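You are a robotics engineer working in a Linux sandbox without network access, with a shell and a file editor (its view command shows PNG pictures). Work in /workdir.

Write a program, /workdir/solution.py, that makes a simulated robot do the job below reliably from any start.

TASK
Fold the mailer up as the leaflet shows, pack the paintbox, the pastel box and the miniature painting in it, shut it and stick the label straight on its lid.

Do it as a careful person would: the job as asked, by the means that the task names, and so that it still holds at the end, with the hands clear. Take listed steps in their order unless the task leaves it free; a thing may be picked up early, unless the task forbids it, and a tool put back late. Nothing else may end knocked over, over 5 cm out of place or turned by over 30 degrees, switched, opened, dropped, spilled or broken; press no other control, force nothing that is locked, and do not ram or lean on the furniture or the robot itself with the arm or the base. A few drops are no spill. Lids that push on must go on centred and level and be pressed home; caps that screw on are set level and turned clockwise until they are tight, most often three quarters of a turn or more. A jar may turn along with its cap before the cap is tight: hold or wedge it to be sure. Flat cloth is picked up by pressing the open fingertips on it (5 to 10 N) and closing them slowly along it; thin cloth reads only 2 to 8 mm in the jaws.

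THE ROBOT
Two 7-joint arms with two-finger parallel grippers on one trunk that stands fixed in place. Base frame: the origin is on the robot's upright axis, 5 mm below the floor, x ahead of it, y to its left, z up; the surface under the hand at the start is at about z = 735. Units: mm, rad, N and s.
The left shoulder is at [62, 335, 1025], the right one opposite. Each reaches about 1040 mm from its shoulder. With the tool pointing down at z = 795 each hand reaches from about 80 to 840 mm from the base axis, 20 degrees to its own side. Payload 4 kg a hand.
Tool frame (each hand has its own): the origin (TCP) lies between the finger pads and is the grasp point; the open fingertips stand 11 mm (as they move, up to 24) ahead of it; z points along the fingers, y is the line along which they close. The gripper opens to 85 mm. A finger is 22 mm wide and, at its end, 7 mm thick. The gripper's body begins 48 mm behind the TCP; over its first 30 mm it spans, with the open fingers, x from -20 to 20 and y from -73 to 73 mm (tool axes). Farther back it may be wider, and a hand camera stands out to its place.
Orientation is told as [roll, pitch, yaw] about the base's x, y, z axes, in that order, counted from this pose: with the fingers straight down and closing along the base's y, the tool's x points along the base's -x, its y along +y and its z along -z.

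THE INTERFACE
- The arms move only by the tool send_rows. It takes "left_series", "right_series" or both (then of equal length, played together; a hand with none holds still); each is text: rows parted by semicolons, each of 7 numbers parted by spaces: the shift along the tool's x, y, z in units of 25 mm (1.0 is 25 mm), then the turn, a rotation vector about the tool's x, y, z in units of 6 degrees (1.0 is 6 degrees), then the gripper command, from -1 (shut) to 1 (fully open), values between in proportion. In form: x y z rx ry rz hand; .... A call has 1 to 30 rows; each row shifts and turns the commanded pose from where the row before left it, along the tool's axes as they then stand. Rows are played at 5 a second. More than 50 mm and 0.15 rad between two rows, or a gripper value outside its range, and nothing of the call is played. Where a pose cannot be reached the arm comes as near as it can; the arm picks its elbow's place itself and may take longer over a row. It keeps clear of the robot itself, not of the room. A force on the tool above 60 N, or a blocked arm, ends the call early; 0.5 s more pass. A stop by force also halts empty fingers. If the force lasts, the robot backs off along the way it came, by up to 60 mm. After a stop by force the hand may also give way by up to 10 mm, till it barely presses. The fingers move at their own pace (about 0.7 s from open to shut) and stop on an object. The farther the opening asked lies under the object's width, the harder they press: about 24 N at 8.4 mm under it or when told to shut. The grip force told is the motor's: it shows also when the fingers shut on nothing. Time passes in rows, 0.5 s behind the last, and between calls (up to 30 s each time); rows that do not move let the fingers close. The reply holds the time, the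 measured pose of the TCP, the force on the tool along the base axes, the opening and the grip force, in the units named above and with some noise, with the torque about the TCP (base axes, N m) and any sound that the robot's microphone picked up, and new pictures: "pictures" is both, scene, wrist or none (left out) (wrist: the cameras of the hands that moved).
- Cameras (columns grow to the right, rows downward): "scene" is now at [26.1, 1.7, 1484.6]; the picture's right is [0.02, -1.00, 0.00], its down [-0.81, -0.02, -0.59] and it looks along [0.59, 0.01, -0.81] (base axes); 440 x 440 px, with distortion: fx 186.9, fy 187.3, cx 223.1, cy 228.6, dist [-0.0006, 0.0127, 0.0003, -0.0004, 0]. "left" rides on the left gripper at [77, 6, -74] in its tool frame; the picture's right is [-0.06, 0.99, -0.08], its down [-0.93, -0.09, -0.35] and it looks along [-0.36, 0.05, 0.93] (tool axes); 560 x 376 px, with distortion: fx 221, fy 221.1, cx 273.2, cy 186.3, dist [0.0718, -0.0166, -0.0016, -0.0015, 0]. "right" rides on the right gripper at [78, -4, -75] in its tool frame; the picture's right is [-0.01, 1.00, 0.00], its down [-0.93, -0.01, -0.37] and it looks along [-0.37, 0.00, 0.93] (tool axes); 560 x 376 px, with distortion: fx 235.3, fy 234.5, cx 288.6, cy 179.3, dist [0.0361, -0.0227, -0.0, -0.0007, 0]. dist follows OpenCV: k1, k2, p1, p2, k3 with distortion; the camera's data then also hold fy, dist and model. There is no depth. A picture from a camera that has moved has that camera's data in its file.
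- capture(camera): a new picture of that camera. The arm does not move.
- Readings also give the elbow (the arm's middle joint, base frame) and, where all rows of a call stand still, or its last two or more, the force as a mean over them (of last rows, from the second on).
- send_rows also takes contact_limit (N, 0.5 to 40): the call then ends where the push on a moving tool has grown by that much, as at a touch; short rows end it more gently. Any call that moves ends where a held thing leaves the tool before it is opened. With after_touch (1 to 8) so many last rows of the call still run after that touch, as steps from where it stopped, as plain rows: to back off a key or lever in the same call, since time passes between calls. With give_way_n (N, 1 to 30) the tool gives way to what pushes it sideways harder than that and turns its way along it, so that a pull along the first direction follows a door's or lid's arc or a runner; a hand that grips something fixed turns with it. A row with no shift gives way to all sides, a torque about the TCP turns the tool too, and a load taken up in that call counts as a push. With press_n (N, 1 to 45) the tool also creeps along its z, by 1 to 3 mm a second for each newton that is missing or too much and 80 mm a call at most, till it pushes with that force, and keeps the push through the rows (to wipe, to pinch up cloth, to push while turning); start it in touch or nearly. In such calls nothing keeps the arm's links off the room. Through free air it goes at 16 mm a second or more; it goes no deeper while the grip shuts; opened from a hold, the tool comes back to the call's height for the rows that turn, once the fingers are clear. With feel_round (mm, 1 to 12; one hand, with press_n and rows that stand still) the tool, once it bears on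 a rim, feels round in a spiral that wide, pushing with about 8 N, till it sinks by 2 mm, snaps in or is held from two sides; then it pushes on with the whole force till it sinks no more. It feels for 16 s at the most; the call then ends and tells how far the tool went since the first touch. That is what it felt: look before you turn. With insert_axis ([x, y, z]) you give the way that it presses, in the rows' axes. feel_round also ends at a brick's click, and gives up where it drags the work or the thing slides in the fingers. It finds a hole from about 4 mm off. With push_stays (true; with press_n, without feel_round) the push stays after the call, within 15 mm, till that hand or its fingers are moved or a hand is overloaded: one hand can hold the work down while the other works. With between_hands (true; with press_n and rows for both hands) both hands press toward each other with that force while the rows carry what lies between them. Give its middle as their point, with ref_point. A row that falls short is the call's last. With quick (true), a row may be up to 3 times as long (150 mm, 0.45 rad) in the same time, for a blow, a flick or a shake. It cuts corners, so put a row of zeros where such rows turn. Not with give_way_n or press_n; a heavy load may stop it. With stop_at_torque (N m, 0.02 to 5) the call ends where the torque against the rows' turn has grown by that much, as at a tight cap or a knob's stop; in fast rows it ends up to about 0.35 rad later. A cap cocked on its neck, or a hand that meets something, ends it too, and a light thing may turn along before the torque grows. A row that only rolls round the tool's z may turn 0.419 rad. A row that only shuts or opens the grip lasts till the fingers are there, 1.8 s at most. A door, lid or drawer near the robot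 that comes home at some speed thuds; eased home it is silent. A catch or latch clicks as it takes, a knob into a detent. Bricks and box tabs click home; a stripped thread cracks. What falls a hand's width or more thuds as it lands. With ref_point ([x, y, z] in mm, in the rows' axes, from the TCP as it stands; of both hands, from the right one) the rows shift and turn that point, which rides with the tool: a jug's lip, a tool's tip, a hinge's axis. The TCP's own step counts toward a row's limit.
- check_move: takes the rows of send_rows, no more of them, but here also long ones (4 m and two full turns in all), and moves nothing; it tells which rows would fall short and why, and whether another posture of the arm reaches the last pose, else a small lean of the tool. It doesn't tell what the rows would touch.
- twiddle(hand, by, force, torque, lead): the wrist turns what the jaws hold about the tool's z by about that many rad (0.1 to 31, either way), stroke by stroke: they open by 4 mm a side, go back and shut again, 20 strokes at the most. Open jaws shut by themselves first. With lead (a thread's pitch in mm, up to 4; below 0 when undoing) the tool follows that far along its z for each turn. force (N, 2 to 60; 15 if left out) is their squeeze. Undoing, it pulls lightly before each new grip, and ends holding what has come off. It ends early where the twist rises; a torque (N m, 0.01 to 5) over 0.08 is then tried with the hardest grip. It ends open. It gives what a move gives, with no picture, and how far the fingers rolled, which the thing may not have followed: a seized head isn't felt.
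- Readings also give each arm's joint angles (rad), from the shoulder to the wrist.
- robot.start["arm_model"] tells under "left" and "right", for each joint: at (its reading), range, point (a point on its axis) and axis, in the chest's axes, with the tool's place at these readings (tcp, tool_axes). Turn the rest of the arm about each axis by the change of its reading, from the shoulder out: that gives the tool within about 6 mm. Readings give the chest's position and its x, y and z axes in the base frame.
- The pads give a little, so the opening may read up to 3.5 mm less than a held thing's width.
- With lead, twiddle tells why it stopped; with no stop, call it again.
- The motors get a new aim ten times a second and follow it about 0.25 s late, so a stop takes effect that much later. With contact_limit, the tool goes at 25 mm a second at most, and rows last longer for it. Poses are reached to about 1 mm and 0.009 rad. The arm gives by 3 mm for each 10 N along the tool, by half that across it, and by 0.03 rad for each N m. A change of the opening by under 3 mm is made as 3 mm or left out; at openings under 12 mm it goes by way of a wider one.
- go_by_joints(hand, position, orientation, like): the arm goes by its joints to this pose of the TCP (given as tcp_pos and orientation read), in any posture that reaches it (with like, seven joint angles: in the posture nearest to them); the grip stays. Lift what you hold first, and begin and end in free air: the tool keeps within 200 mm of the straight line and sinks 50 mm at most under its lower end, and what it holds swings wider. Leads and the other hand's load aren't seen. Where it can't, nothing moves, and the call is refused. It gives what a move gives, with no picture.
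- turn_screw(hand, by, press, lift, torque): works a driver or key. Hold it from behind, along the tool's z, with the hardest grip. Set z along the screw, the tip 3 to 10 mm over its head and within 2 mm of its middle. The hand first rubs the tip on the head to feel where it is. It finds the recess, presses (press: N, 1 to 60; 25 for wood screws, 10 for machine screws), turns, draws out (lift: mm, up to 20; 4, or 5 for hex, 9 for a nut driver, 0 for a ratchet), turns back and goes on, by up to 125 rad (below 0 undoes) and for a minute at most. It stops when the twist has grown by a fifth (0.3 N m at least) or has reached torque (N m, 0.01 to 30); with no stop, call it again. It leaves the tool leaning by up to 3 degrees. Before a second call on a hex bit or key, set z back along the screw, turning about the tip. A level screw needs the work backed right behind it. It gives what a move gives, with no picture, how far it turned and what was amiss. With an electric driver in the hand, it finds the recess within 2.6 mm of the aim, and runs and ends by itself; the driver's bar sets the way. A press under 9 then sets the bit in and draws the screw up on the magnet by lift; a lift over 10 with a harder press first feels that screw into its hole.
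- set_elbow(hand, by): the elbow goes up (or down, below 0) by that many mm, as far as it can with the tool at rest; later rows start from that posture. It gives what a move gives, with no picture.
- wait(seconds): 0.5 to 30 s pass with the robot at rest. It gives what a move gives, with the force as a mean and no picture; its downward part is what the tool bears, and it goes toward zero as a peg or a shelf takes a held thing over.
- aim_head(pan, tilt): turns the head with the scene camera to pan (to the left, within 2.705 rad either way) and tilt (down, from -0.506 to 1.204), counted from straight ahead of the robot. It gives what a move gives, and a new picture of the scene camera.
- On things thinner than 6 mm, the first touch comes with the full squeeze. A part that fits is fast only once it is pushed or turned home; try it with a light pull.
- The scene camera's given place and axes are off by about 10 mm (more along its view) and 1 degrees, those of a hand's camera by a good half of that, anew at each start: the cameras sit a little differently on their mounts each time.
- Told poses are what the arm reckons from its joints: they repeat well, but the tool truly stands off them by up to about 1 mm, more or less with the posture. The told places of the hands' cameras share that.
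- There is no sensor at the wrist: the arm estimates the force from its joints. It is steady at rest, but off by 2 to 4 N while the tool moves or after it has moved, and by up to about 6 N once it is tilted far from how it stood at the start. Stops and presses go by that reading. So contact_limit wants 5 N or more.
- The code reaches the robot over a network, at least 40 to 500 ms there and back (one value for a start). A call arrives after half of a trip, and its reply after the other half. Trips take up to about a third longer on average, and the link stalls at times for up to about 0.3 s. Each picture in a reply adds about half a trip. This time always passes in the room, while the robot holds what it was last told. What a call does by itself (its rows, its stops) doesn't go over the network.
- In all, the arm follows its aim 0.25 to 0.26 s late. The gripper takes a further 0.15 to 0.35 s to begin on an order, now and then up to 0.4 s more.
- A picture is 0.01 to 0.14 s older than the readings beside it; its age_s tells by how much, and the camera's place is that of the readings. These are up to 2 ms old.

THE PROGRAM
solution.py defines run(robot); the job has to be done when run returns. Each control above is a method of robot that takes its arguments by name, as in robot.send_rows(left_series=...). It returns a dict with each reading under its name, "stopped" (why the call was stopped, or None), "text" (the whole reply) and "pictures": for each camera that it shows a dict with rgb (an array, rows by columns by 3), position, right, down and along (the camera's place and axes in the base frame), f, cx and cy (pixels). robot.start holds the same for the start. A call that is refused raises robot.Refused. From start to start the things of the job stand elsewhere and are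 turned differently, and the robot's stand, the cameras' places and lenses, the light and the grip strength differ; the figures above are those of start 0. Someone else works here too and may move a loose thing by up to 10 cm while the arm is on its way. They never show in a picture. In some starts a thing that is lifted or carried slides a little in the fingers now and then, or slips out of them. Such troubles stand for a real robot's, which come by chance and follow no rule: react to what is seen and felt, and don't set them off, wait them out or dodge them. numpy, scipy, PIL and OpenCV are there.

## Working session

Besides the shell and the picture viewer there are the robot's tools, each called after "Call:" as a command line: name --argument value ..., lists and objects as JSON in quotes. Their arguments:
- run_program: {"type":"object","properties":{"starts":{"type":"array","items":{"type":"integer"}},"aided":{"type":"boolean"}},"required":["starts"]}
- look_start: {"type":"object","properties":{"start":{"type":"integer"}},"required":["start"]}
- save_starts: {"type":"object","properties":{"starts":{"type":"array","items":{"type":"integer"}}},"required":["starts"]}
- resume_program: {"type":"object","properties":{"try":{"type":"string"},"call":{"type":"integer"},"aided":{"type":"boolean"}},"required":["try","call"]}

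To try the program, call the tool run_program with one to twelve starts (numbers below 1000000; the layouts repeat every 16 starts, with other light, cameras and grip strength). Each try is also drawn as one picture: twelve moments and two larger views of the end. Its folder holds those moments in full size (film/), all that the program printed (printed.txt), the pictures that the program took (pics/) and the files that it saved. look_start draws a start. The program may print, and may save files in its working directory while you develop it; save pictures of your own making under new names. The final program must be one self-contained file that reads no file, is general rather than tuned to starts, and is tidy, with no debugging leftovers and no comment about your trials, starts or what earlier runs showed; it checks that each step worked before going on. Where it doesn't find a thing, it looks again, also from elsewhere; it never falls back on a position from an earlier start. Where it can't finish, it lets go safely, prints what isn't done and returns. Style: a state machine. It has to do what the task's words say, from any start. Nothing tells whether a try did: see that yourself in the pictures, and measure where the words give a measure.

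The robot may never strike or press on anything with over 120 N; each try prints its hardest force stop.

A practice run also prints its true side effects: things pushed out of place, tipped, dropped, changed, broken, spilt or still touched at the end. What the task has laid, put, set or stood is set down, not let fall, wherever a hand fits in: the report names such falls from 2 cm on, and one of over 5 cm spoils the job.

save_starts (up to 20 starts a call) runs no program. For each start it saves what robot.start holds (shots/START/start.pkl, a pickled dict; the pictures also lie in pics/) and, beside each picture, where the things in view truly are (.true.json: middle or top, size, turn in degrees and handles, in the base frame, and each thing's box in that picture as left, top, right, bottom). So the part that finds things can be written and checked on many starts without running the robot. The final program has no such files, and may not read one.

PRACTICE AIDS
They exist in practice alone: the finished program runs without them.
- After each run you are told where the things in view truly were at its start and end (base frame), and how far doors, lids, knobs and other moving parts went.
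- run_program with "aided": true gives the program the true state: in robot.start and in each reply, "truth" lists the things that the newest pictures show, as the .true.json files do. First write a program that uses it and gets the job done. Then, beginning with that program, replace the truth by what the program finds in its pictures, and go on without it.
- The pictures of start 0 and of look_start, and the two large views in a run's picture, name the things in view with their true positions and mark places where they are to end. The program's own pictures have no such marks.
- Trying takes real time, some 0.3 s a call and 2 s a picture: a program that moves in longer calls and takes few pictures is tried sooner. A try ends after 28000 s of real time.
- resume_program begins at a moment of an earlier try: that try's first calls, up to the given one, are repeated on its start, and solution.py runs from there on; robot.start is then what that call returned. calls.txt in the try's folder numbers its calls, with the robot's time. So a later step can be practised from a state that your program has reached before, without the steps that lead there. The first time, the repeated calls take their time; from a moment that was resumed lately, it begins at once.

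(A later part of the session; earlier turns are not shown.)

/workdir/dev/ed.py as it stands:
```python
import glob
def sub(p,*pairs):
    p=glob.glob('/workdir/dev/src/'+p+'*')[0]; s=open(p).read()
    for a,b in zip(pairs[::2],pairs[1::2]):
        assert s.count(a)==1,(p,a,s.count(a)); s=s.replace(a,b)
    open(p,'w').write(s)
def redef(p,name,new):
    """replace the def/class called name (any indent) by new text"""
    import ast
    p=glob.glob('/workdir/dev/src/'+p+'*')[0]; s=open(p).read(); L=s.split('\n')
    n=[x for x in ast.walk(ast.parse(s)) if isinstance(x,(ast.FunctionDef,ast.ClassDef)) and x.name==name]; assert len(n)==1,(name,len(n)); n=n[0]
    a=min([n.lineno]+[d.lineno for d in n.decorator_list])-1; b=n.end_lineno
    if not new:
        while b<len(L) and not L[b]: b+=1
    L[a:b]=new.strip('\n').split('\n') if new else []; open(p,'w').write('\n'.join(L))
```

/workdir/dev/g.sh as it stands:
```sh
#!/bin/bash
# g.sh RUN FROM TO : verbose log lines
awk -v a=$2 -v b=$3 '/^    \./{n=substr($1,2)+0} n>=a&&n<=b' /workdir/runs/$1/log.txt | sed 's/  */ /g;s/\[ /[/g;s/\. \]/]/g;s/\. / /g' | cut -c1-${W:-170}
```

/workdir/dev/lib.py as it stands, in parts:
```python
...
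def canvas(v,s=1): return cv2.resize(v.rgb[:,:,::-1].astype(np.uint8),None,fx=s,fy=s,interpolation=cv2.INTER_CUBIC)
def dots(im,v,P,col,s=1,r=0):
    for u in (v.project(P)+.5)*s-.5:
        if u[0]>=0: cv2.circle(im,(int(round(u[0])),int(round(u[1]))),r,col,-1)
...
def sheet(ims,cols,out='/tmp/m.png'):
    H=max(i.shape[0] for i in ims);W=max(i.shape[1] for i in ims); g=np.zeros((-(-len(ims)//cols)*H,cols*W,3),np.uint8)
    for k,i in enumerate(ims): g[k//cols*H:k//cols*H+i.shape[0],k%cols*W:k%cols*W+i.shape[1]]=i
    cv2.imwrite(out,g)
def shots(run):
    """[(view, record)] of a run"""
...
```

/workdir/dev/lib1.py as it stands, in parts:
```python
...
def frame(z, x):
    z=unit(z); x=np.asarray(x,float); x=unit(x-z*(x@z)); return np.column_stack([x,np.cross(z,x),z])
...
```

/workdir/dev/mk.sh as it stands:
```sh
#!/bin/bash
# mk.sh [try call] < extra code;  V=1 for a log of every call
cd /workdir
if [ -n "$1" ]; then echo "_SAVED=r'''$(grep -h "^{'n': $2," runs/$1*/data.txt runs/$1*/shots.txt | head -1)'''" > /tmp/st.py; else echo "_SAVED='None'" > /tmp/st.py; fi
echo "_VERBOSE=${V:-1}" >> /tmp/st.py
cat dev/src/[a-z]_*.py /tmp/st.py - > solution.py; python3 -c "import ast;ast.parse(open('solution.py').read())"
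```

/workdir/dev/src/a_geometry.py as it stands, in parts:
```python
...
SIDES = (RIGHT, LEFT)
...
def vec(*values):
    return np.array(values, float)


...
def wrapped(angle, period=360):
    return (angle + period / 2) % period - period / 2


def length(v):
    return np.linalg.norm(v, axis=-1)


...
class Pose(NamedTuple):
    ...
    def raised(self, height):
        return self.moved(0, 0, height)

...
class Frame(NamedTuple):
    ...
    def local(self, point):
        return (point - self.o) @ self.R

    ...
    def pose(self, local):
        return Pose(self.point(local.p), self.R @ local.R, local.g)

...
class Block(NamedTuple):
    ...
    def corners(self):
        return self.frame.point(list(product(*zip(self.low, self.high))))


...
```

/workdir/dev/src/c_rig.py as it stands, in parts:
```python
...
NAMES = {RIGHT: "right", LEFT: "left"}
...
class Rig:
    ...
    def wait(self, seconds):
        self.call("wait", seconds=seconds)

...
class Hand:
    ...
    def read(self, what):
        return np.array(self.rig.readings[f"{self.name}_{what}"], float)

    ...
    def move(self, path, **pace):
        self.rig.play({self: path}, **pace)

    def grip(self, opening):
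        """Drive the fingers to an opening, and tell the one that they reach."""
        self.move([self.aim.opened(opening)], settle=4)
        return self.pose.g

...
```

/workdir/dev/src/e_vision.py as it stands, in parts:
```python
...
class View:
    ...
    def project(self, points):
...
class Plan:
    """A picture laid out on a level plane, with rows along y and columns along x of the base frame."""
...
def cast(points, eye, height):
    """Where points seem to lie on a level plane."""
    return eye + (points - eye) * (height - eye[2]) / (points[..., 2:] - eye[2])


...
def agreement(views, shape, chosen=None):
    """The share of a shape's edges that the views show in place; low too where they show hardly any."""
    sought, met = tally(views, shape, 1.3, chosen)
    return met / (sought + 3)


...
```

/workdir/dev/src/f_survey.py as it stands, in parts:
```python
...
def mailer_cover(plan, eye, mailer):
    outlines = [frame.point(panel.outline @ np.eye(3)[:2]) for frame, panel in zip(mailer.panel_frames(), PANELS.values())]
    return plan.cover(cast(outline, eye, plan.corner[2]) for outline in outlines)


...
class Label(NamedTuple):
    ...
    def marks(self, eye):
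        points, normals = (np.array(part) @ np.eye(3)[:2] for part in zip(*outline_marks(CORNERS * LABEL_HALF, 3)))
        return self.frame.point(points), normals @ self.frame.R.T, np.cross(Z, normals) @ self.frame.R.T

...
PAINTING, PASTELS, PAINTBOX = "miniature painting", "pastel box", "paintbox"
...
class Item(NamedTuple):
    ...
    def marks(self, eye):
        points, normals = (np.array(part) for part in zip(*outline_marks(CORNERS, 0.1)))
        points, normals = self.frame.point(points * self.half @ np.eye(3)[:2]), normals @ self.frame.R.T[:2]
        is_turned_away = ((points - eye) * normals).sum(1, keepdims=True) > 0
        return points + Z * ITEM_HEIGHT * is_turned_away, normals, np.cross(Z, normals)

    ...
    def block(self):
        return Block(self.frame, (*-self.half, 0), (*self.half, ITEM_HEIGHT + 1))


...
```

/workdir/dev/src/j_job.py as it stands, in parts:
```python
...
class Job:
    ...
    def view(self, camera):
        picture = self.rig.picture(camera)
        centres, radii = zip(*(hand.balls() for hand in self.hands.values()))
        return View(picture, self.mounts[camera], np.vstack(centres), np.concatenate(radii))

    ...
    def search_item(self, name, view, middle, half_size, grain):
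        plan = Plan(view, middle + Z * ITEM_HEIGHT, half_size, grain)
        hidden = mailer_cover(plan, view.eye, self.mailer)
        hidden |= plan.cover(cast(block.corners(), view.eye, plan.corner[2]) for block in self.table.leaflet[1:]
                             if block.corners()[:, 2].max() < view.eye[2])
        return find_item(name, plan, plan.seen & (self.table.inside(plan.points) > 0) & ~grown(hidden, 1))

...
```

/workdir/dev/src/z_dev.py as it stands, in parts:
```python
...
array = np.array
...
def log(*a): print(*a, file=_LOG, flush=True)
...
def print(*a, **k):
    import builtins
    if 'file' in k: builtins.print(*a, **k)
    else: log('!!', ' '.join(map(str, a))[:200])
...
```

View /tmp/m.png

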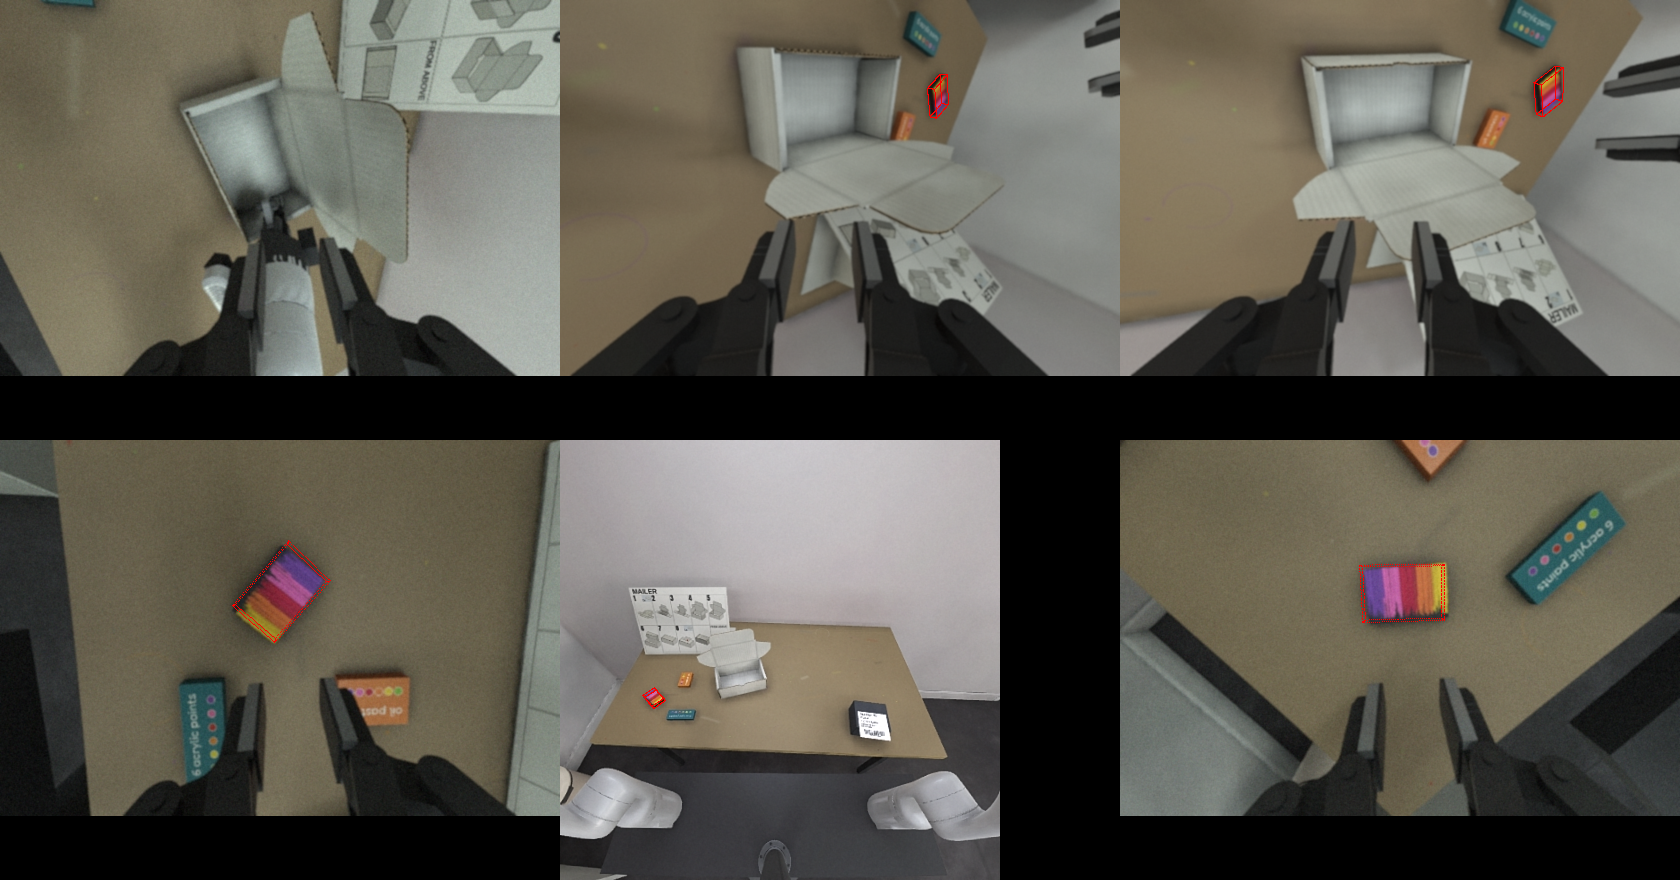

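```bash
cd /workdir; cat > /tmp/a.py <<'E'
exec(open('/workdir/dev/lib.py').read())
S=shots('060_start69')
ims=[]
for v,r in S:
    if r['n'] in (651,657):
        j=r['job']; it=j['items'][PAINTING]
        plan=Plan(v,it.frame.o+Z*16,(180,180),2.5)
        h=mailer_cover(plan,v.eye,j['mailer'])
        print(v.eye, h.mean(), plan.seen.mean())
E
python3 /tmp/a.py; cat dev/src/d_mailer.py
```

```text
[440.9 510.2 969.9] 1.0 0.7142650462962963
[450.6 504.6 971. ] 1.0 0.7320119598765432
# ---------------------------------------------------------------- the mailer's shape

CARD = 3.0
BASE, FRONT, BACK, LID, TUCK = "base", "front wall", "back wall", "lid", "tuck flap"
EAR, WING, OUTER, TOP, INNER = "ear", "wing", "outer wall", "wall top", "inner wall"


class Panel(NamedTuple):
    """A stiff part of the flat blank: what it hangs on, a point of that crease, the way it runs out, its outline."""
    parent: object
    crease: tuple
    outward: tuple
    outline: np.ndarray


def cut_panels():
    def mirrored(half):
        return np.array(half + [(-x, y) for x, y in half[::-1]], float)

    def flipped(outline, side, end=1):
        return (np.array(outline, float) * (side, end))[::side * end]

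    panels = {BASE: Panel(None, (0, 0), (0, 1), mirrored([(98, -57.5), (98, 57.5)])),
              FRONT: Panel(BASE, (0, -57.5), (0, -1), mirrored([(95, -127.1), (95, -57.5)])),
              BACK: Panel(BASE, (0, 57.5), (0, 1), mirrored([(95, 57.5), (95, 127.7)])),
              LID: Panel(BACK, (0, 127.7), (0, 1), mirrored([(87, 127.7), (87, 239)])),
              TUCK: Panel(LID, (0, 239), (0, 1), mirrored([(82.4, 239), (82.4, 282), (80.7, 289.5), (76.3, 296.3),
                                                           (69.4, 301.2), (60.6, 303)]))}
    for side in SIDES:
        for wall, end in ((FRONT, -1), (BACK, 1)):
            ear = flipped([(95, 60.5), (144, 60.5), (148.5, 65), (148.5, 109.7), (123, 123.7), (95, 125.2)], side, end)
            panels[EAR, side, wall] = Panel(wall, (side * 95, 0), (side, 0), ear)
        wing = flipped([(87, 130), (97, 131.5), (106, 135), (117, 141.7), (130.7, 154.5), (139.1, 164.5), (148, 177.8),
                        (148, 211.6), (87, 233.2)], side)
        panels[WING, side] = Panel(LID, (side * 87, 0), (side, 0), wing)
        parent = BASE
        for part, (x0, y0, x1, y1) in ((OUTER, (98, 59, 168, 59)), (TOP, (168, 55, 175, 55)), (INNER, (175, 55, 243, 52))):
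            strip = flipped([(x0, -y0), (x1, -y1), (x1, y1), (x0, y0)], side)
            panels[part, side] = Panel(parent, (side * x0, 0), (side, 0), strip)
            parent = part, side
    return panels


PANELS = cut_panels()


def folded(angles):
    """For each panel, the frame that takes its middle plane from the flat blank to where these folds put it."""
    frames = {}
    for name, panel in PANELS.items():
        R, crease = turn(vec(panel.outward[1], -panel.outward[0], 0), angles.get(name, 0)), vec(*panel.crease, 0)
        parent = frames.get(panel.parent, Frame(Z * CARD / 2, np.eye(3)))
        frames[name] = parent.times(Frame(crease - R @ crease, R))
    return frames


def hangs_on(name, crease):
    return name is not None and (name == crease or hangs_on(PANELS[name].parent, crease))


def outline_sides(outline):
    """Start, end and outward normal of each side of an anticlockwise outline."""
    ends = np.roll(outline, -1, 0)
    return list(zip(outline, ends, unit(ends - outline)[:, ::-1] * (1, -1)))


def outline_marks(outline, spacing=5):
    """Points along an outline, each with its outward normal."""
    return [(a + (b - a) * u, normal) for a, b, normal in outline_sides(outline)
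            for u in np.linspace(0, 1, 2 * int(length(b - a) / spacing) + 1)[1::2]]


class Rim:
    """Marks along the outlines of all panels, for comparing the mailer's shape with pictures."""

    def __init__(self):
        self.bounds = np.zeros((len(PANELS), 3, max(len(panel.outline) for panel in PANELS.values())))
        self.bounds[:, 2] = -1000
        marks = []
        for index, panel in enumerate(PANELS.values()):
            for k, (start, _, normal) in enumerate(outline_sides(panel.outline)):
                self.bounds[index, :, k] = *normal, -normal @ start
            marks += [(index, *point, 0, *normal, 0) for point, normal in outline_marks(panel.outline)]
        for side, way, y in product(SIDES, (1, -1), (-37, -33, -28, -24, 24, 28, 33, 37)):
            marks.append((0, side * 91.8 - way * 2.1, y, 0, way, 0, 0))
        marks = np.array(marks)
        on_tab = (abs(marks[:, 1]) > 242.5) & (abs(abs(marks[:, 2]) - 30) < 14)
        on_notch = (abs(marks[:, 1]) < 13) & (marks[:, 2] < -127)
        marks = marks[~on_tab & ~on_notch]
        self.panels, self.points, self.normals = marks[:, 0].astype(int), marks[:, 1:4], marks[:, 4:]
        beside = np.broadcast_to(self.points + 0.3 * self.normals, (len(PANELS), *self.points.shape))
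        self.is_cut = (self.outside(beside) > 0).all(0)

    def outside(self, points):
        """How far points, given for each panel in its own frame, lie outside its outline."""
        return (points[..., :2] @ self.bounds[:, :2] + self.bounds[:, 2:]).max(-1)


RIM = Rim()


def card_points(angles):
    """Points spread over the rims and middles of all panels."""
    return np.vstack([frame.point(np.array([point for point, _ in outline_marks(panel.outline, 30)]
                                           + [*panel.outline, panel.outline.mean(0)]) @ np.eye(3)[:2])
                      for frame, panel in zip(folded(angles).values(), PANELS.values())])


class Mailer(NamedTuple):
    """Where the mailer lies and how far each crease is folded."""
    frame: Frame
    angles: dict
    is_white = True

    def angle(self, crease):
        return self.angles.get(crease, 0)

    def bent(self, changes):
        return self._replace(angles={**self.angles, **changes})

    def shifted(self, x, y, yaw, z=0):
        return self._replace(frame=self.frame.times(level_frame(x, y, z, yaw)))

    def panel_frames(self):
        return [self.frame.times(frame) for frame in folded(self.angles).values()]

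    def blocks(self):
        return [Block(frame, (*panel.outline.min(0), -CARD / 2), (*panel.outline.max(0), CARD / 2))
                for frame, panel in zip(self.panel_frames(), PANELS.values())]

    def marks(self, eye):
        """Where the white faces that an eye sees come to their end, with the outline's normals and tangents."""
        origins, axes = (np.array(part)[RIM.panels] for part in zip(*self.panel_frames()))
        normals = np.einsum("nij,nj->ni", axes, RIM.normals)
        points, tangents = origins + np.einsum("nij,nj->ni", axes, RIM.points), np.cross(axes[:, :, 2], normals)
        facing = np.sign(((eye - points) * axes[:, :, 2]).sum(1, keepdims=True))
        bulges = np.where(RIM.is_cut[:, None], axes[:, :, 2] * CARD / 2, unit(np.cross(tangents, eye - points)))
        return points + facing * bulges, normals, tangents

    def depths(self, eye, points, border):
        """How far the rays from an eye through points go until they meet card."""
        origins, axes = (np.array(part) for part in zip(*self.panel_frames()))
        eyes, rays = (eye - origins)[:, None] @ axes, unit(points - eye) @ axes
        depth = -eyes[..., 2] / np.where(abs(rays[..., 2]) < 1e-6, 1e-6, rays[..., 2])
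        hits = (RIM.outside(eyes + rays * depth[..., None]) < border) & (depth > 0)
        return np.where(hits, depth, np.inf).min(0)

    def telling(self, eye):
        """Which marks an eye sees as an edge: in sight, and with a dark cut or no more card beyond them."""
        points, normals, tangents = self.marks(eye)
        rays, faces = unit(points - eye), np.cross(normals, tangents)
        cover = length(points - eye) - self.depths(eye, points, 3)
        in_sight = (cover < np.where(RIM.is_cut, 0.5, 4)) & (abs((rays * faces).sum(1)) > 0.06)
        lean = (rays * normals).sum(1)
        beyond = points + np.where(RIM.is_cut, 4, 1.5)[:, None] * unit(normals - rays * lean[:, None])
        return in_sight & (np.isinf(self.depths(eye, beyond, 1)) | RIM.is_cut & (lean < -0.5))
```

```bash
cd /workdir; ls runs/060_start69; grep -ril "dent" runs/060_*/*.txt | head; grep -h -i "dent\|broke" runs/060_*/*.txt | cut -c1-400 | head; cat > /tmp/a.py <<'E'
exec(open('/workdir/dev/lib.py').read())
import os
for d in sorted(glob.glob('/workdir/runs/060_*')):
    recs=[eval(l,{**globals(),'array':np.array,'inf':np.inf}) for l in open(d+'/shots.txt')]
    for r in recs:
        j=r['job']
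        for s,h in j['holds'].items():
            if h=='gripping' and r['camera']==NAMES[s] and r['aims'][s][0].g==0 and not j['locked_creases']:
                R=r['readings']; p=np.array(R[NAMES[s]+'_tcp_pos'])
                nm=min(j['items'],key=lambda k:length(j['items'][k].frame.o-p))
                print(d[-7:],r['n'],nm[:8],'w est %.1f'%(2*j['items'][nm].half[1]),'true',r['truth'].get(nm,{}).get('size'),'open',R[NAMES[s]+'_opening'],'F',R[NAMES[s]+'_gripper_force'])
E
python3 /tmp/a.py
```

```text
calls.txt
data.txt
film
film.png
log.txt
pics
printed.txt
shots.txt
solution.py
start56 67 miniatur w est 48.2 true [72.0, 48.0, 17.0] open 48.5 F 21.4
start56 89 pastel b w est 45.2 true [67.0, 46.0, 16.0] open 45.6 F 22.1
start56 115 paintbox w est 37.8 true [114.0, 48.0, 16.0] open 46.3 F 21.2
start59 80 miniatur w est 48.9 true [72.0, 48.0, 16.0] open 48.2 F 30.1
start59 102 pastel b w est 51.3 true [68.0, 47.0, 16.0] open 46.8 F 30.6
start59 128 paintbox w est 44.0 true [107.0, 45.0, 16.0] open 43.6 F 30.5
start60 63 miniatur w est 49.7 true [76.0, 51.0, 16.0] open 50.7 F 37.4
start60 84 pastel b w est 47.2 true [72.0, 49.0, 15.0] open 49.6 F 36.9
start60 106 paintbox w est 47.6 true [116.0, 48.0, 17.0] open 47.3 F 36.8
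start62 60 miniatur w est 47.1 true [71.0, 48.0, 17.0] open 47.6 F 37.5
start62 82 pastel b w est 44.8 true [69.0, 47.0, 15.0] open 47.3 F 37.4
start64 58 miniatur w est 46.5 true [72.0, 48.0, 15.0] open 47.9 F 21.6
start64 79 pastel b w est 43.4 true [65.0, 45.0, 16.0] open 44.4 F 21.5
start64 120 paintbox w est 39.1 true [118.0, 49.0, 17.0] open 48.6 F 21.6
start65 69 miniatur w est 49.5 true [74.0, 50.0, 15.0] open 50.2 F 41.1
start65 91 pastel b w est 46.8 true [71.0, 49.0, 16.0] open 48.5 F 40.5
start65 113 paintbox w est 42.3 true [102.0, 43.0, 16.0] open 38.3 F 37.4
start66 66 miniatur w est 52.7 true [79.0, 53.0, 17.0] open 52.8 F 36.7
start66 88 pastel b w est 46.8 true [70.0, 48.0, 17.0] open 48.1 F 36.5
start66 115 paintbox w est 44.3 true [109.0, 46.0, 15.0] open 43.1 F 31.9
start67 69 miniatur w est 52.4 true [80.0, 54.0, 15.0] open 54.1 F 27.7
start67 91 pastel b w est 46.5 true [68.0, 47.0, 17.0] open 46.7 F 27.6
start68 94 miniatur w est 47.3 true [75.0, 50.0, 15.0] open 50.4 F 30.5
start68 115 paintbox w est 42.6 true [106.0, 44.0, 16.0] open 42.1 F 27.6
start69 57 pastel b w est 48.2 true [71.0, 49.0, 16.0] open 48.7 F 41.4
start69 79 paintbox w est 41.9 true [103.0, 43.0, 15.0] open 38.1 F 35.0
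start70 75 miniatur w est 50.0 true [75.0, 51.0, 17.0] open 50.8 F 20.8
start70 97 pastel b w est 47.2 true [69.0, 48.0, 15.0] open 47.6 F 20.4
start71 92 miniatur w est 50.8 true [75.0, 50.0, 16.0] open 50.0 F 30.3
start71 114 pastel b w est 48.3 true [71.0, 49.0, 16.0] open 48.8 F 30.4
start71 136 paintbox w est 49.7 true [111.0, 46.0, 15.0] open 45.6 F 30.7
```

```bash
cd /workdir; python3 - <<'E'
exec(open('dev/ed.py').read())
sub('e_','''    """Where points seem to lie on a level plane."""
    return eye + (points - eye) * (height - eye[2]) / (points[..., 2:] - eye[2])''','''    """Where points seem to lie on a level plane; those above the eye seem to lie far out."""
    return eye + (points - eye) * (height - eye[2]) / np.minimum(points[..., 2:] - eye[2], -10)''')
sub('j_','''for block in self.table.leaflet[1:]
                             if block.corners()[:, 2].max() < view.eye[2])''','''for block in self.table.leaflet[1:])''')
E
dev/g.sh 060_start69 70 82
dev/mk.sh 060_start69 76 <<'E'
def _main(job,saved):
    side=[s for s in SIDES if job.holds.get(s)=='gripping'][0]; h=job.hands[side]
    h.move([h.aim.raised(-22)],stride=5)
    def g(x):
        h.grip(x); log('ask %.1f open %.2f F %.1f t %.1f'%(x,h.pose.g,h.read('gripper_force'),spy.t))
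    for x in (52,48,44.5,48,43.5,48,42.5,48,41.5,48,40.5,48,39.5,48,38.5):
        g(x)
    h.move([h.aim.raised(40)],stride=10); log('lift open %.2f F %.1f'%(h.pose.g,h.read('gripper_force')))
    job.rig.wait(5); log('lift open %.2f F %.1f'%(h.pose.g,h.read('gripper_force')))
    h.move([h.aim.raised(-39)],stride=10)
    for x in (48,42.5,48,41.5): g(x)
    h.move([h.aim.raised(40)],stride=10); log('lift open %.2f F %.1f'%(h.pose.g,h.read('gripper_force')))
    job.view(h.name); log(spy.truth.get('paintbox'))
    h.move([h.aim.raised(-39)],stride=10)
    g(60); h.move([h.aim.raised(40)],stride=10)
    for x in (48,45,42,39,37.5,36,34,31): g(x)
E
```

```text
 .70 t152 s reach:1669 l[-224.6 -212.1 143.1] F[1 -1 0] g70.8 s0.25
 .71 t153 w look:1734
 .73 t157 s pick:1944 l[-234 -186.3 100.9] F[1 -1 1] g67.5 s0.33
 .75 t158 s pick:1947 l[-232.9 -186.7 32.9] F[0 -1 1] g67.5 s0.26
 .77 t160 s pick:1949 l[-233 -186.5 11.1] F[1 -1 0] g67.5 s0.24
 # 78 ['heard: crack']
 .78 t163 s pick:1950 l[-233.3 -186.5 6.2] F[1 0 0] g38.1 s0.24
 .80 t165 s pick:1955 l[-233.1 -187 125.7] F[1 0 0] g38.1 s0.37
 .81 t166 s put_aside:1979 l[-333.2 -195.4 95.7] F[1 -1 0] g38.1 s0.32
 .82 t168 s set_down:1965 l[-333.1 -194.5 14.3] F[0 -1 0] g38.1 s0.24
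```

Call:
resume_program --try "060_start69" --call 76 --aided true

```text
start 69: the program ran to its end; ended at 160 s after 1 calls; force stops 0; side effects: the hand isn't clear of art paints; picture: runs/063_start69/film.png
truly, at the start (base frame, mm): mailer middle [535.0, 22.0, 739.0], turned -95.0 degrees; paintbox middle [368.0, 270.0, 745.0], turned 91.0 degrees; mailer inside top [539.0, 21.0, 740.0], turned -95.0 degrees; pastel box middle [536.0, 298.0, 745.0], turned -179.0 degrees; miniature painting middle [442.0, 503.0, 745.0], turned 52.0 degrees; label middle [305.0, -342.0, 812.0], turned -97.0 degrees; mailer right wall top middle [520.0, -150.0, 739.0], turned to 0.0 degrees (shut 90.0, open 0.0); mailer right outer wall middle [523.0, -111.0, 739.0], turned to -0.0 degrees (shut 90.0, open 0.0); mailer right inner wall middle [517.0, -187.0, 739.0], turned to 0.0 degrees (shut 90.0, open 0.0); mailer right back ear middle [615.0, -106.0, 739.0], turned to 0.0 degrees (shut 90.0, open 0.0); mailer right front ear middle [433.0, -91.0, 739.0], turned to -0.0 degrees (shut 90.0, open 0.0); mailer left inner wall middle [552.0, 230.0, 739.0], turned to 0.0 degrees (shut 90.0, open 0.0); mailer back wall middle [627.0, 14.0, 739.0], turned to -0.0 degrees (shut 90.0, open 0.0); mailer front wall middle [443.0, 29.0, 739.0], turned to 0.0 degrees (shut 90.0, open 0.0); mailer right lid wing middle [708.0, -107.0, 739.0], turned to 0.0 degrees (shut 90.0, open 0.0); mailer left wall top middle [549.0, 193.0, 739.0], turned to 0.0 degrees (shut 90.0, open 0.0)
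truly, at the end (base frame, mm): mailer middle [535.0, 22.0, 739.0], turned -95.0 degrees; paintbox middle [368.0, 270.0, 745.0], turned 91.0 degrees; mailer inside top [539.0, 21.0, 740.0], turned -95.0 degrees; pastel box middle [536.0, 397.0, 745.0], turned -179.0 degrees; miniature painting middle [442.0, 503.0, 745.0], turned 52.0 degrees; label middle [305.0, -342.0, 812.0], turned -97.0 degrees; mailer left front ear middle [454.0, 149.0, 739.0], turned to -0.0 degrees (shut 90.0, open 0.0); mailer left inner wall middle [552.0, 230.0, 739.0], turned to 0.0 degrees (shut 90.0, open 0.0); mailer left wall top middle [549.0, 193.0, 739.0], turned to 0.0 degrees (shut 90.0, open 0.0); mailer left outer wall middle [546.0, 155.0, 739.0], turned to -0.0 degrees (shut 90.0, open 0.0); mailer front wall middle [443.0, 29.0, 739.0], turned to -0.0 degrees (shut 90.0, open 0.0); mailer left back ear middle [636.0, 134.0, 739.0], turned to 0.0 degrees (shut 90.0, open 0.0); mailer back wall middle [627.0, 14.0, 739.0], turned to -0.0 degrees (shut 90.0, open 0.0); mailer right front ear middle [433.0, -91.0, 739.0], turned to -0.0 degrees (shut 90.0, open 0.0); mailer left lid wing middle [727.0, 119.0, 739.0], turned to 0.0 degrees (shut 90.0, open 0.0); mailer right outer wall middle [523.0, -111.0, 739.0], turned to -0.0 degrees (shut 90.0, open 0.0)
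truly, parts that move: mailer right wall top turns from 90 (shut) to 0 (open) degrees: 0 at the start, 0 to 0 on the way, 0 at the end; mailer right outer wall turns from 90 (shut) to 0 (open) degrees: -0 at the start, -0 to -0 on the way, -0 at the end; mailer right inner wall turns from 90 (shut) to 0 (open) degrees: 0 at the start, 0 to 0 on the way, 0 at the end; mailer right back ear turns from 90 (shut) to 0 (open) degrees: 0 at the start, 0 to 0 on the way, -0 at the end; mailer right front ear turns from 90 (shut) to 0 (open) degrees: -0 at the start, -0 to -0 on the way, -0 at the end; mailer left inner wall turns from 90 (shut) to 0 (open) degrees: 0 at the start, 0 to 0 on the way, 0 at the end; mailer back wall turns from 90 (shut) to 0 (open) degrees: -0 at the start, -0 to -0 on the way, -0 at the end; mailer front wall turns from 90 (shut) to 0 (open) degrees: 0 at the start, 0 to 0 on the way, -0 at the end
```

```bash
cd /workdir; cat runs/063_start69/log.txt | tail -20; grep -c . solution.py; tail -20 solution.py | cut -c1-200
```

```text
Traceback (most recent call last):
  File "solution.py", line 2372, in run
    try: _main(job, saved)
         ~~~~~^^^^^^^^^^^^
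  File "solution.py", line 2379, in _main
    h.move([h.aim.raised(-22)],stride=5)
    ~~~~~~^^^^^^^^^^^^^^^^^^^^^^^^^^^^^^
  File "solution.py", line 464, in move
    self.rig.play({self: path}, **pace)
    ~~~~~~~~~~~~~^^^^^^^^^^^^^^^^^^^^^^
  File "solution.py", line 401, in play
    reply = self.call("send_rows", **series, **limits)
  File "solution.py", line 377, in call
    reply = getattr(self.robot, control)(**arguments)
  File "solution.py", line 2325, in call
    log('    .%d t%.0f %s %s' % (s.n, s.t, name[0], who[0]), *['%s%s F%s g%.1f s%.2f' % (h.name[0], f.local(h.pose.tip), (h.read('force') @ f.R).round().astype(int), h.pose.g, h.arm.slack(h.joints)) for h in j.hands.values() if h.name + '_series' in k or k.get('hand') == h.name])
                                                    ~~~^^^
IndexError: list index out of range

end #77 t160 real 36431..36432 cpu 0
1930
    except Exception: log(_tb.format_exc())
    log('end #%d t%.0f real %.0f..%.0f cpu %.0f' % (spy.n, spy.t, spy.t0 % 1e5, _time.time() % 1e5, _time.process_time()))
_SAVED=r'''{'n': 76, 'camera': 'left', 'truth': {'mailer': {'name': 'mailer', 'centre': [535.0, 22.0, 739.0], 'size': [196.0, 115.0, 3.0], 'yaw': -95.0, 'tilt': 0, 'foot_top_z': [737.0, 740.0]}, 'pain
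_VERBOSE=1
def _main(job,saved):
    side=[s for s in SIDES if job.holds.get(s)=='gripping'][0]; h=job.hands[side]
    h.move([h.aim.raised(-22)],stride=5)
    def g(x):
        h.grip(x); log('ask %.1f open %.2f F %.1f t %.1f'%(x,h.pose.g,h.read('gripper_force'),spy.t))
    for x in (52,48,44.5,48,43.5,48,42.5,48,41.5,48,40.5,48,39.5,48,38.5):
        g(x)
    h.move([h.aim.raised(40)],stride=10); log('lift open %.2f F %.1f'%(h.pose.g,h.read('gripper_force')))
    job.rig.wait(5); log('lift open %.2f F %.1f'%(h.pose.g,h.read('gripper_force')))
    h.move([h.aim.raised(-39)],stride=10)
    for x in (48,42.5,48,41.5): g(x)
    h.move([h.aim.raised(40)],stride=10); log('lift open %.2f F %.1f'%(h.pose.g,h.read('gripper_force')))
    job.view(h.name); log(spy.truth.get('paintbox'))
    h.move([h.aim.raised(-39)],stride=10)
    g(60); h.move([h.aim.raised(40)],stride=10)
    for x in (48,45,42,39,37.5,36,34,31): g(x)
```

```bash
cd /workdir; sed -i "s/name\[0\], who\[0\])/name[0], (who + ['-'])[0])/" dev/src/z_dev.py solution.py; grep -c "who + " solution.py
```

```text
1
```

Call:
resume_program --try "060_start69" --call 76 --aided true

```text
start 69: the program ran to its end; ended at 229 s after 38 calls; force stops 0; side effects: none; picture: runs/064_start69/film.png
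truly, at the start (base frame, mm): mailer middle [535.0, 22.0, 739.0], turned -95.0 degrees; paintbox middle [368.0, 270.0, 745.0], turned 91.0 degrees; mailer inside top [539.0, 21.0, 740.0], turned -95.0 degrees; pastel box middle [536.0, 298.0, 745.0], turned -179.0 degrees; miniature painting middle [442.0, 503.0, 745.0], turned 52.0 degrees; label middle [305.0, -342.0, 812.0], turned -97.0 degrees; mailer right wall top middle [520.0, -150.0, 739.0], turned to 0.0 degrees (shut 90.0, open 0.0); mailer right outer wall middle [523.0, -111.0, 739.0], turned to -0.0 degrees (shut 90.0, open 0.0); mailer right inner wall middle [517.0, -187.0, 739.0], turned to 0.0 degrees (shut 90.0, open 0.0); mailer right back ear middle [615.0, -106.0, 739.0], turned to 0.0 degrees (shut 90.0, open 0.0); mailer right front ear middle [433.0, -91.0, 739.0], turned to -0.0 degrees (shut 90.0, open 0.0); mailer left inner wall middle [552.0, 230.0, 739.0], turned to 0.0 degrees (shut 90.0, open 0.0); mailer back wall middle [627.0, 14.0, 739.0], turned to -0.0 degrees (shut 90.0, open 0.0); mailer front wall middle [443.0, 29.0, 739.0], turned to 0.0 degrees (shut 90.0, open 0.0); mailer right lid wing middle [708.0, -107.0, 739.0], turned to 0.0 degrees (shut 90.0, open 0.0); mailer left wall top middle [549.0, 193.0, 739.0], turned to 0.0 degrees (shut 90.0, open 0.0)
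truly, at the end (base frame, mm): mailer middle [535.0, 22.0, 739.0], turned -95.0 degrees; paintbox middle [368.0, 270.0, 745.0], turned 91.0 degrees; mailer inside top [539.0, 21.0, 740.0], turned -95.0 degrees; pastel box middle [536.0, 397.0, 745.0], turned -179.0 degrees; miniature painting middle [442.0, 503.0, 745.0], turned 52.0 degrees; label middle [305.0, -342.0, 812.0], turned -97.0 degrees; mailer left front ear middle [454.0, 149.0, 739.0], turned to -0.0 degrees (shut 90.0, open 0.0); mailer left inner wall middle [552.0, 230.0, 739.0], turned to 0.0 degrees (shut 90.0, open 0.0); mailer left wall top middle [549.0, 193.0, 739.0], turned to 0.0 degrees (shut 90.0, open 0.0); mailer left outer wall middle [546.0, 155.0, 739.0], turned to -0.0 degrees (shut 90.0, open 0.0); mailer front wall middle [443.0, 29.0, 739.0], turned to -0.0 degrees (shut 90.0, open 0.0); mailer left back ear middle [636.0, 134.0, 739.0], turned to 0.0 degrees (shut 90.0, open 0.0); mailer back wall middle [627.0, 14.0, 739.0], turned to -0.0 degrees (shut 90.0, open 0.0); mailer right front ear middle [433.0, -91.0, 739.0], turned to -0.0 degrees (shut 90.0, open 0.0); mailer left lid wing middle [727.0, 119.0, 739.0], turned to 0.0 degrees (shut 90.0, open 0.0); mailer right outer wall middle [523.0, -111.0, 739.0], turned to -0.0 degrees (shut 90.0, open 0.0)
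truly, parts that move: mailer right wall top turns from 90 (shut) to 0 (open) degrees: 0 at the start, 0 to 0 on the way, 0 at the end; mailer right outer wall turns from 90 (shut) to 0 (open) degrees: -0 at the start, -0 to -0 on the way, -0 at the end; mailer right inner wall turns from 90 (shut) to 0 (open) degrees: 0 at the start, 0 to 0 on the way, 0 at the end; mailer right back ear turns from 90 (shut) to 0 (open) degrees: 0 at the start, 0 to 0 on the way, 0 at the end; mailer right front ear turns from 90 (shut) to 0 (open) degrees: -0 at the start, -0 to -0 on the way, -0 at the end; mailer left inner wall turns from 90 (shut) to 0 (open) degrees: 0 at the start, 0 to 0 on the way, 0 at the end; mailer back wall turns from 90 (shut) to 0 (open) degrees: -0 at the start, -0 to -0 on the way, -0 at the end; mailer front wall turns from 90 (shut) to 0 (open) degrees: 0 at the start, 0 to 0 on the way, -0 at the end
```

```bash
cd /workdir; grep -v '^    \.' runs/064_start69/log.txt | cut -c1-200
```

```text
ask 52.0 open 52.90 F 0.0 t 162.4
ask 48.0 open 48.70 F 0.0 t 164.5
ask 44.5 open 44.50 F 0.0 t 166.2
ask 48.0 open 48.70 F 0.0 t 167.8
ask 43.5 open 43.70 F 0.1 t 169.7
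ask 48.0 open 48.70 F 0.0 t 171.5
ask 42.5 open 42.80 F 0.6 t 173.4
ask 48.0 open 47.90 F 0.0 t 175.4
   # 86 ['stopped in row 5 (left hand): the held thing left the tool; the commanded pose is now the measured one']
ask 41.5 open 41.70 F 0.0 t 178.5
ask 48.0 open 47.60 F 0.0 t 180.6
ask 40.5 open 40.90 F 0.7 t 182.4
ask 48.0 open 47.90 F 0.1 t 184.5
   # 91 ['stopped in row 5 (left hand): the held thing left the tool; the commanded pose is now the measured one']
ask 39.5 open 40.00 F 1.7 t 187.6
ask 48.0 open 47.60 F 0.0 t 189.5
ask 38.5 open 39.50 F 3.6 t 191.5
lift open 39.50 F 2.7
lift open 39.50 F 2.8
ask 48.0 open 48.40 F 0.0 t 202.2
ask 42.5 open 42.30 F 0.1 t 204.2
ask 48.0 open 48.40 F 0.1 t 206.1
ask 41.5 open 41.70 F 0.0 t 208.1
lift open 41.70 F 0.1
{'name': 'paintbox', 'centre': [368.0, 270.0, 745.0], 'size': [103.0, 43.0, 15.0], 'yaw': 91.0, 'tilt': 0, 'foot_top_z': [737.0, 752.0]}
ask 60.0 open 60.50 F 0.0 t 213.4
ask 48.0 open 48.40 F 0.0 t 217.1
ask 45.0 open 45.60 F 0.1 t 218.7
ask 42.0 open 42.30 F 0.1 t 220.4
ask 39.0 open 39.50 F 0.1 t 222.1
ask 37.5 open 36.40 F 0.0 t 223.7
ask 36.0 open 36.40 F 0.1 t 225.4
ask 34.0 open 33.60 F 0.1 t 227.0
ask 31.0 open 30.50 F 0.0 t 228.7
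end #114 t229 real 36783..36831 cpu 1
```

```bash
cd /workdir; cat > /tmp/a.py <<'E'
exec(open('/workdir/dev/lib.py').read())
ims=[]
for d in sorted(glob.glob('/workdir/runs/060_*')):
    S=shots(d.split('/')[-1]); out=[]; last=None
    for i,(v,r) in enumerate(S):
        j=r['job']
        for s,h in j['holds'].items():
            if h=='gripping' and r['camera']==NAMES[s] and not j['locked_creases']:
                R=r['readings']; p=np.array(R[NAMES[s]+'_tcp_pos'])
                nm=min(j['items'],key=lambda k:length((j['items'][k].frame.o-p)[:2])); it=j['items'][nm]
                T=r['truth'].get(nm); e=T and it.frame.local(vec(*T['centre']))[:2].round().astype(int)
                hz=p[2]-it.frame.o[2]
                if hz>80: out.append('\n  %d %s dh%s'%(r['n'],nm[:5],T and (it.half*2-T['size'][:2]).round()))
                out.append('| e%s y%s a%.2f'%(e,T and round(wrapped(T['yaw']-it.frame.yaw,180)),agreement([v],it)))
                if nm==PAINTBOX and hz>80 and d[-2:] in('56','64','71') and len(ims)<6:
                    for w in (S[i-1][0],v):
                        im=canvas(w,2); dots(im,w,it.marks(w.eye)[0],(0,0,255),2,1); c=(w.project(it.frame.o[None])[0]*2).astype(int); ims.append(im[max(0,c[1]-170):c[1]+170,max(0,c[0]-170):c[0]+170])
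    print(d[-2:],' '.join(out))
sheet(ims,3)
E
python3 /tmp/a.py
```

```text
56 
  62 minia dh[-0.  0.] | e[0 0] y0 a0.83 | e[0 0] y0 a0.54 | e[0 0] y0 a0.45 
  84 paste dh[-1. -1.] | e[0 0] y-1 a0.64 | e[0 0] y-1 a0.71 | e[-1  0] y0 a0.42 
  110 paint dh[ -2. -10.] | e[-1 -3] y0 a0.25 | e[-1 -3] y0 a0.11 | e[-1  0] y0 a0.00
59 
  75 minia dh[-1.  1.] | e[0 0] y0 a0.84 | e[0 0] y0 a0.57 | e[0 0] y0 a0.55 
  97 paste dh[1. 4.] | e[-1  3] y0 a0.42 | e[-1  3] y0 a0.27 | e[-1  0] y0 a0.07 
  123 paint dh[ 5. -1.] | e[-3  1] y0 a0.36 | e[-3  1] y0 a0.22 | e[-4  0] y0 a0.02
60 
  58 minia dh[-1. -1.] | e[0 0] y0 a0.92 | e[0 0] y0 a0.57 | e[0 0] y0 a0.38 
  79 paste dh[ 5. -2.] | e[-4  0] y0 a0.45 | e[-4  0] y0 a0.31 | e[-4  0] y0 a0.16 
  101 paint dh[-0. -0.] | e[ 0 -1] y0 a0.63 | e[ 0 -1] y0 a0.59 | e[0 0] y1 a0.25
62 
  55 minia dh[-0. -1.] | e[0 0] y0 a0.90 | e[0 0] y0 a0.76 | e[0 1] y-1 a0.33 
  77 paste dh[-1. -2.] | e[0 0] y0 a0.75 | e[0 0] y0 a0.59 | e[0 0] y0 a0.36
64 
  53 minia dh[-2. -1.] | e[ 1 -1] y0 a0.81 | e[ 1 -1] y0 a0.61 | e[1 1] y0 a0.45 
  74 paste dh[-1. -2.] | e[0 1] y0 a0.83 | e[0 1] y0 a0.90 | e[-1  1] y1 a0.39 
  96 paint dh[0. 0.] | e[2 1] y1 a0.69 | e[-61 -33] y2 a0.00 
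  115 paint dh[-11. -10.] | e[-8 -5] y1 a0.06 | e[-8 -5] y1 a0.07 | e[-8  1] y2 a0.05
65 
  64 minia dh[-1. -1.] | e[ 0 -1] y1 a0.76 | e[ 0 -1] y1 a0.40 | e[1 0] y1 a0.49 
  86 paste dh[-1. -2.] | e[0 0] y0 a0.45 | e[0 0] y0 a0.36 | e[ 1 -1] y0 a0.34 
  108 paint dh[ 5. -1.] | e[-3 -1] y0 a0.53 | e[-3 -1] y0 a0.39 | e[-3 -1] y0 a0.13
66 
  61 minia dh[-1. -0.] | e[1 0] y1 a0.86 | e[1 0] y1 a0.36 | e[1 0] y1 a0.21 
  83 paste dh[-1. -1.] | e[1 0] y0 a0.55 | e[1 0] y0 a0.35 | e[1 0] y0 a0.15 
  110 paint dh[-1. -2.] | e[0 0] y0 a0.75 | e[0 0] y0 a0.46 | e[1 0] y0 a0.16
67 
  64 minia dh[-1. -2.] | e[0 0] y0 a0.81 | e[0 0] y0 a0.36 | e[1 0] y0 a0.11 
  86 paste dh[ 0. -0.] | e[ 1 -1] y-1 a0.64 | e[ 1 -1] y-1 a0.61 | e[0 0] y0 a0.36
68 
  65 minia dh[-2. -5.] | e[ 0 -2] y0 a0.48 | e[ 23 -74] y0 a0.00 
  89 minia dh[-1. -3.] | e[ 0 -1] y0 a0.59 | e[ 0 -1] y0 a0.45 | e[0 0] y-1 a0.50 
  110 paint dh[-2. -1.] | e[0 0] y0 a0.29 | e[0 0] y0 a0.13 | e[0 0] y0 a0.15
69 
  52 paste dh[-1. -1.] | e[1 0] y0 a0.71 | e[1 0] y0 a0.65 | e[1 0] y0 a0.21 
  74 paint dh[-2. -1.] | e[0 0] y0 a0.49 | e[0 0] y0 a0.20 | e[ 0 -1] y0 a0.18
70 
  70 minia dh[ 0. -1.] | e[0 0] y0 a0.46 | e[0 0] y0 a0.33 | e[ 1 -1] y0 a0.10 
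  92 paste dh[-0. -1.] | e[0 0] y0 a0.63 | e[0 0] y0 a0.48 | e[0 0] y0 a0.05
71 
  87 minia dh[4. 1.] | e[-4  0] y-1 a0.49 | e[-4  0] y-1 a0.30 | e[-4  0] y0 a0.18 
  109 paste dh[-0. -1.] | e[0 0] y0 a0.67 | e[0 0] y0 a0.67 | e[0 0] y0 a0.39 
  131 paint dh[-1.  4.] | e[ 0 -3] y0 a0.54 | e[ 0 -3] y0 a0.20 | e[-1  0] y-1 a0.05
```

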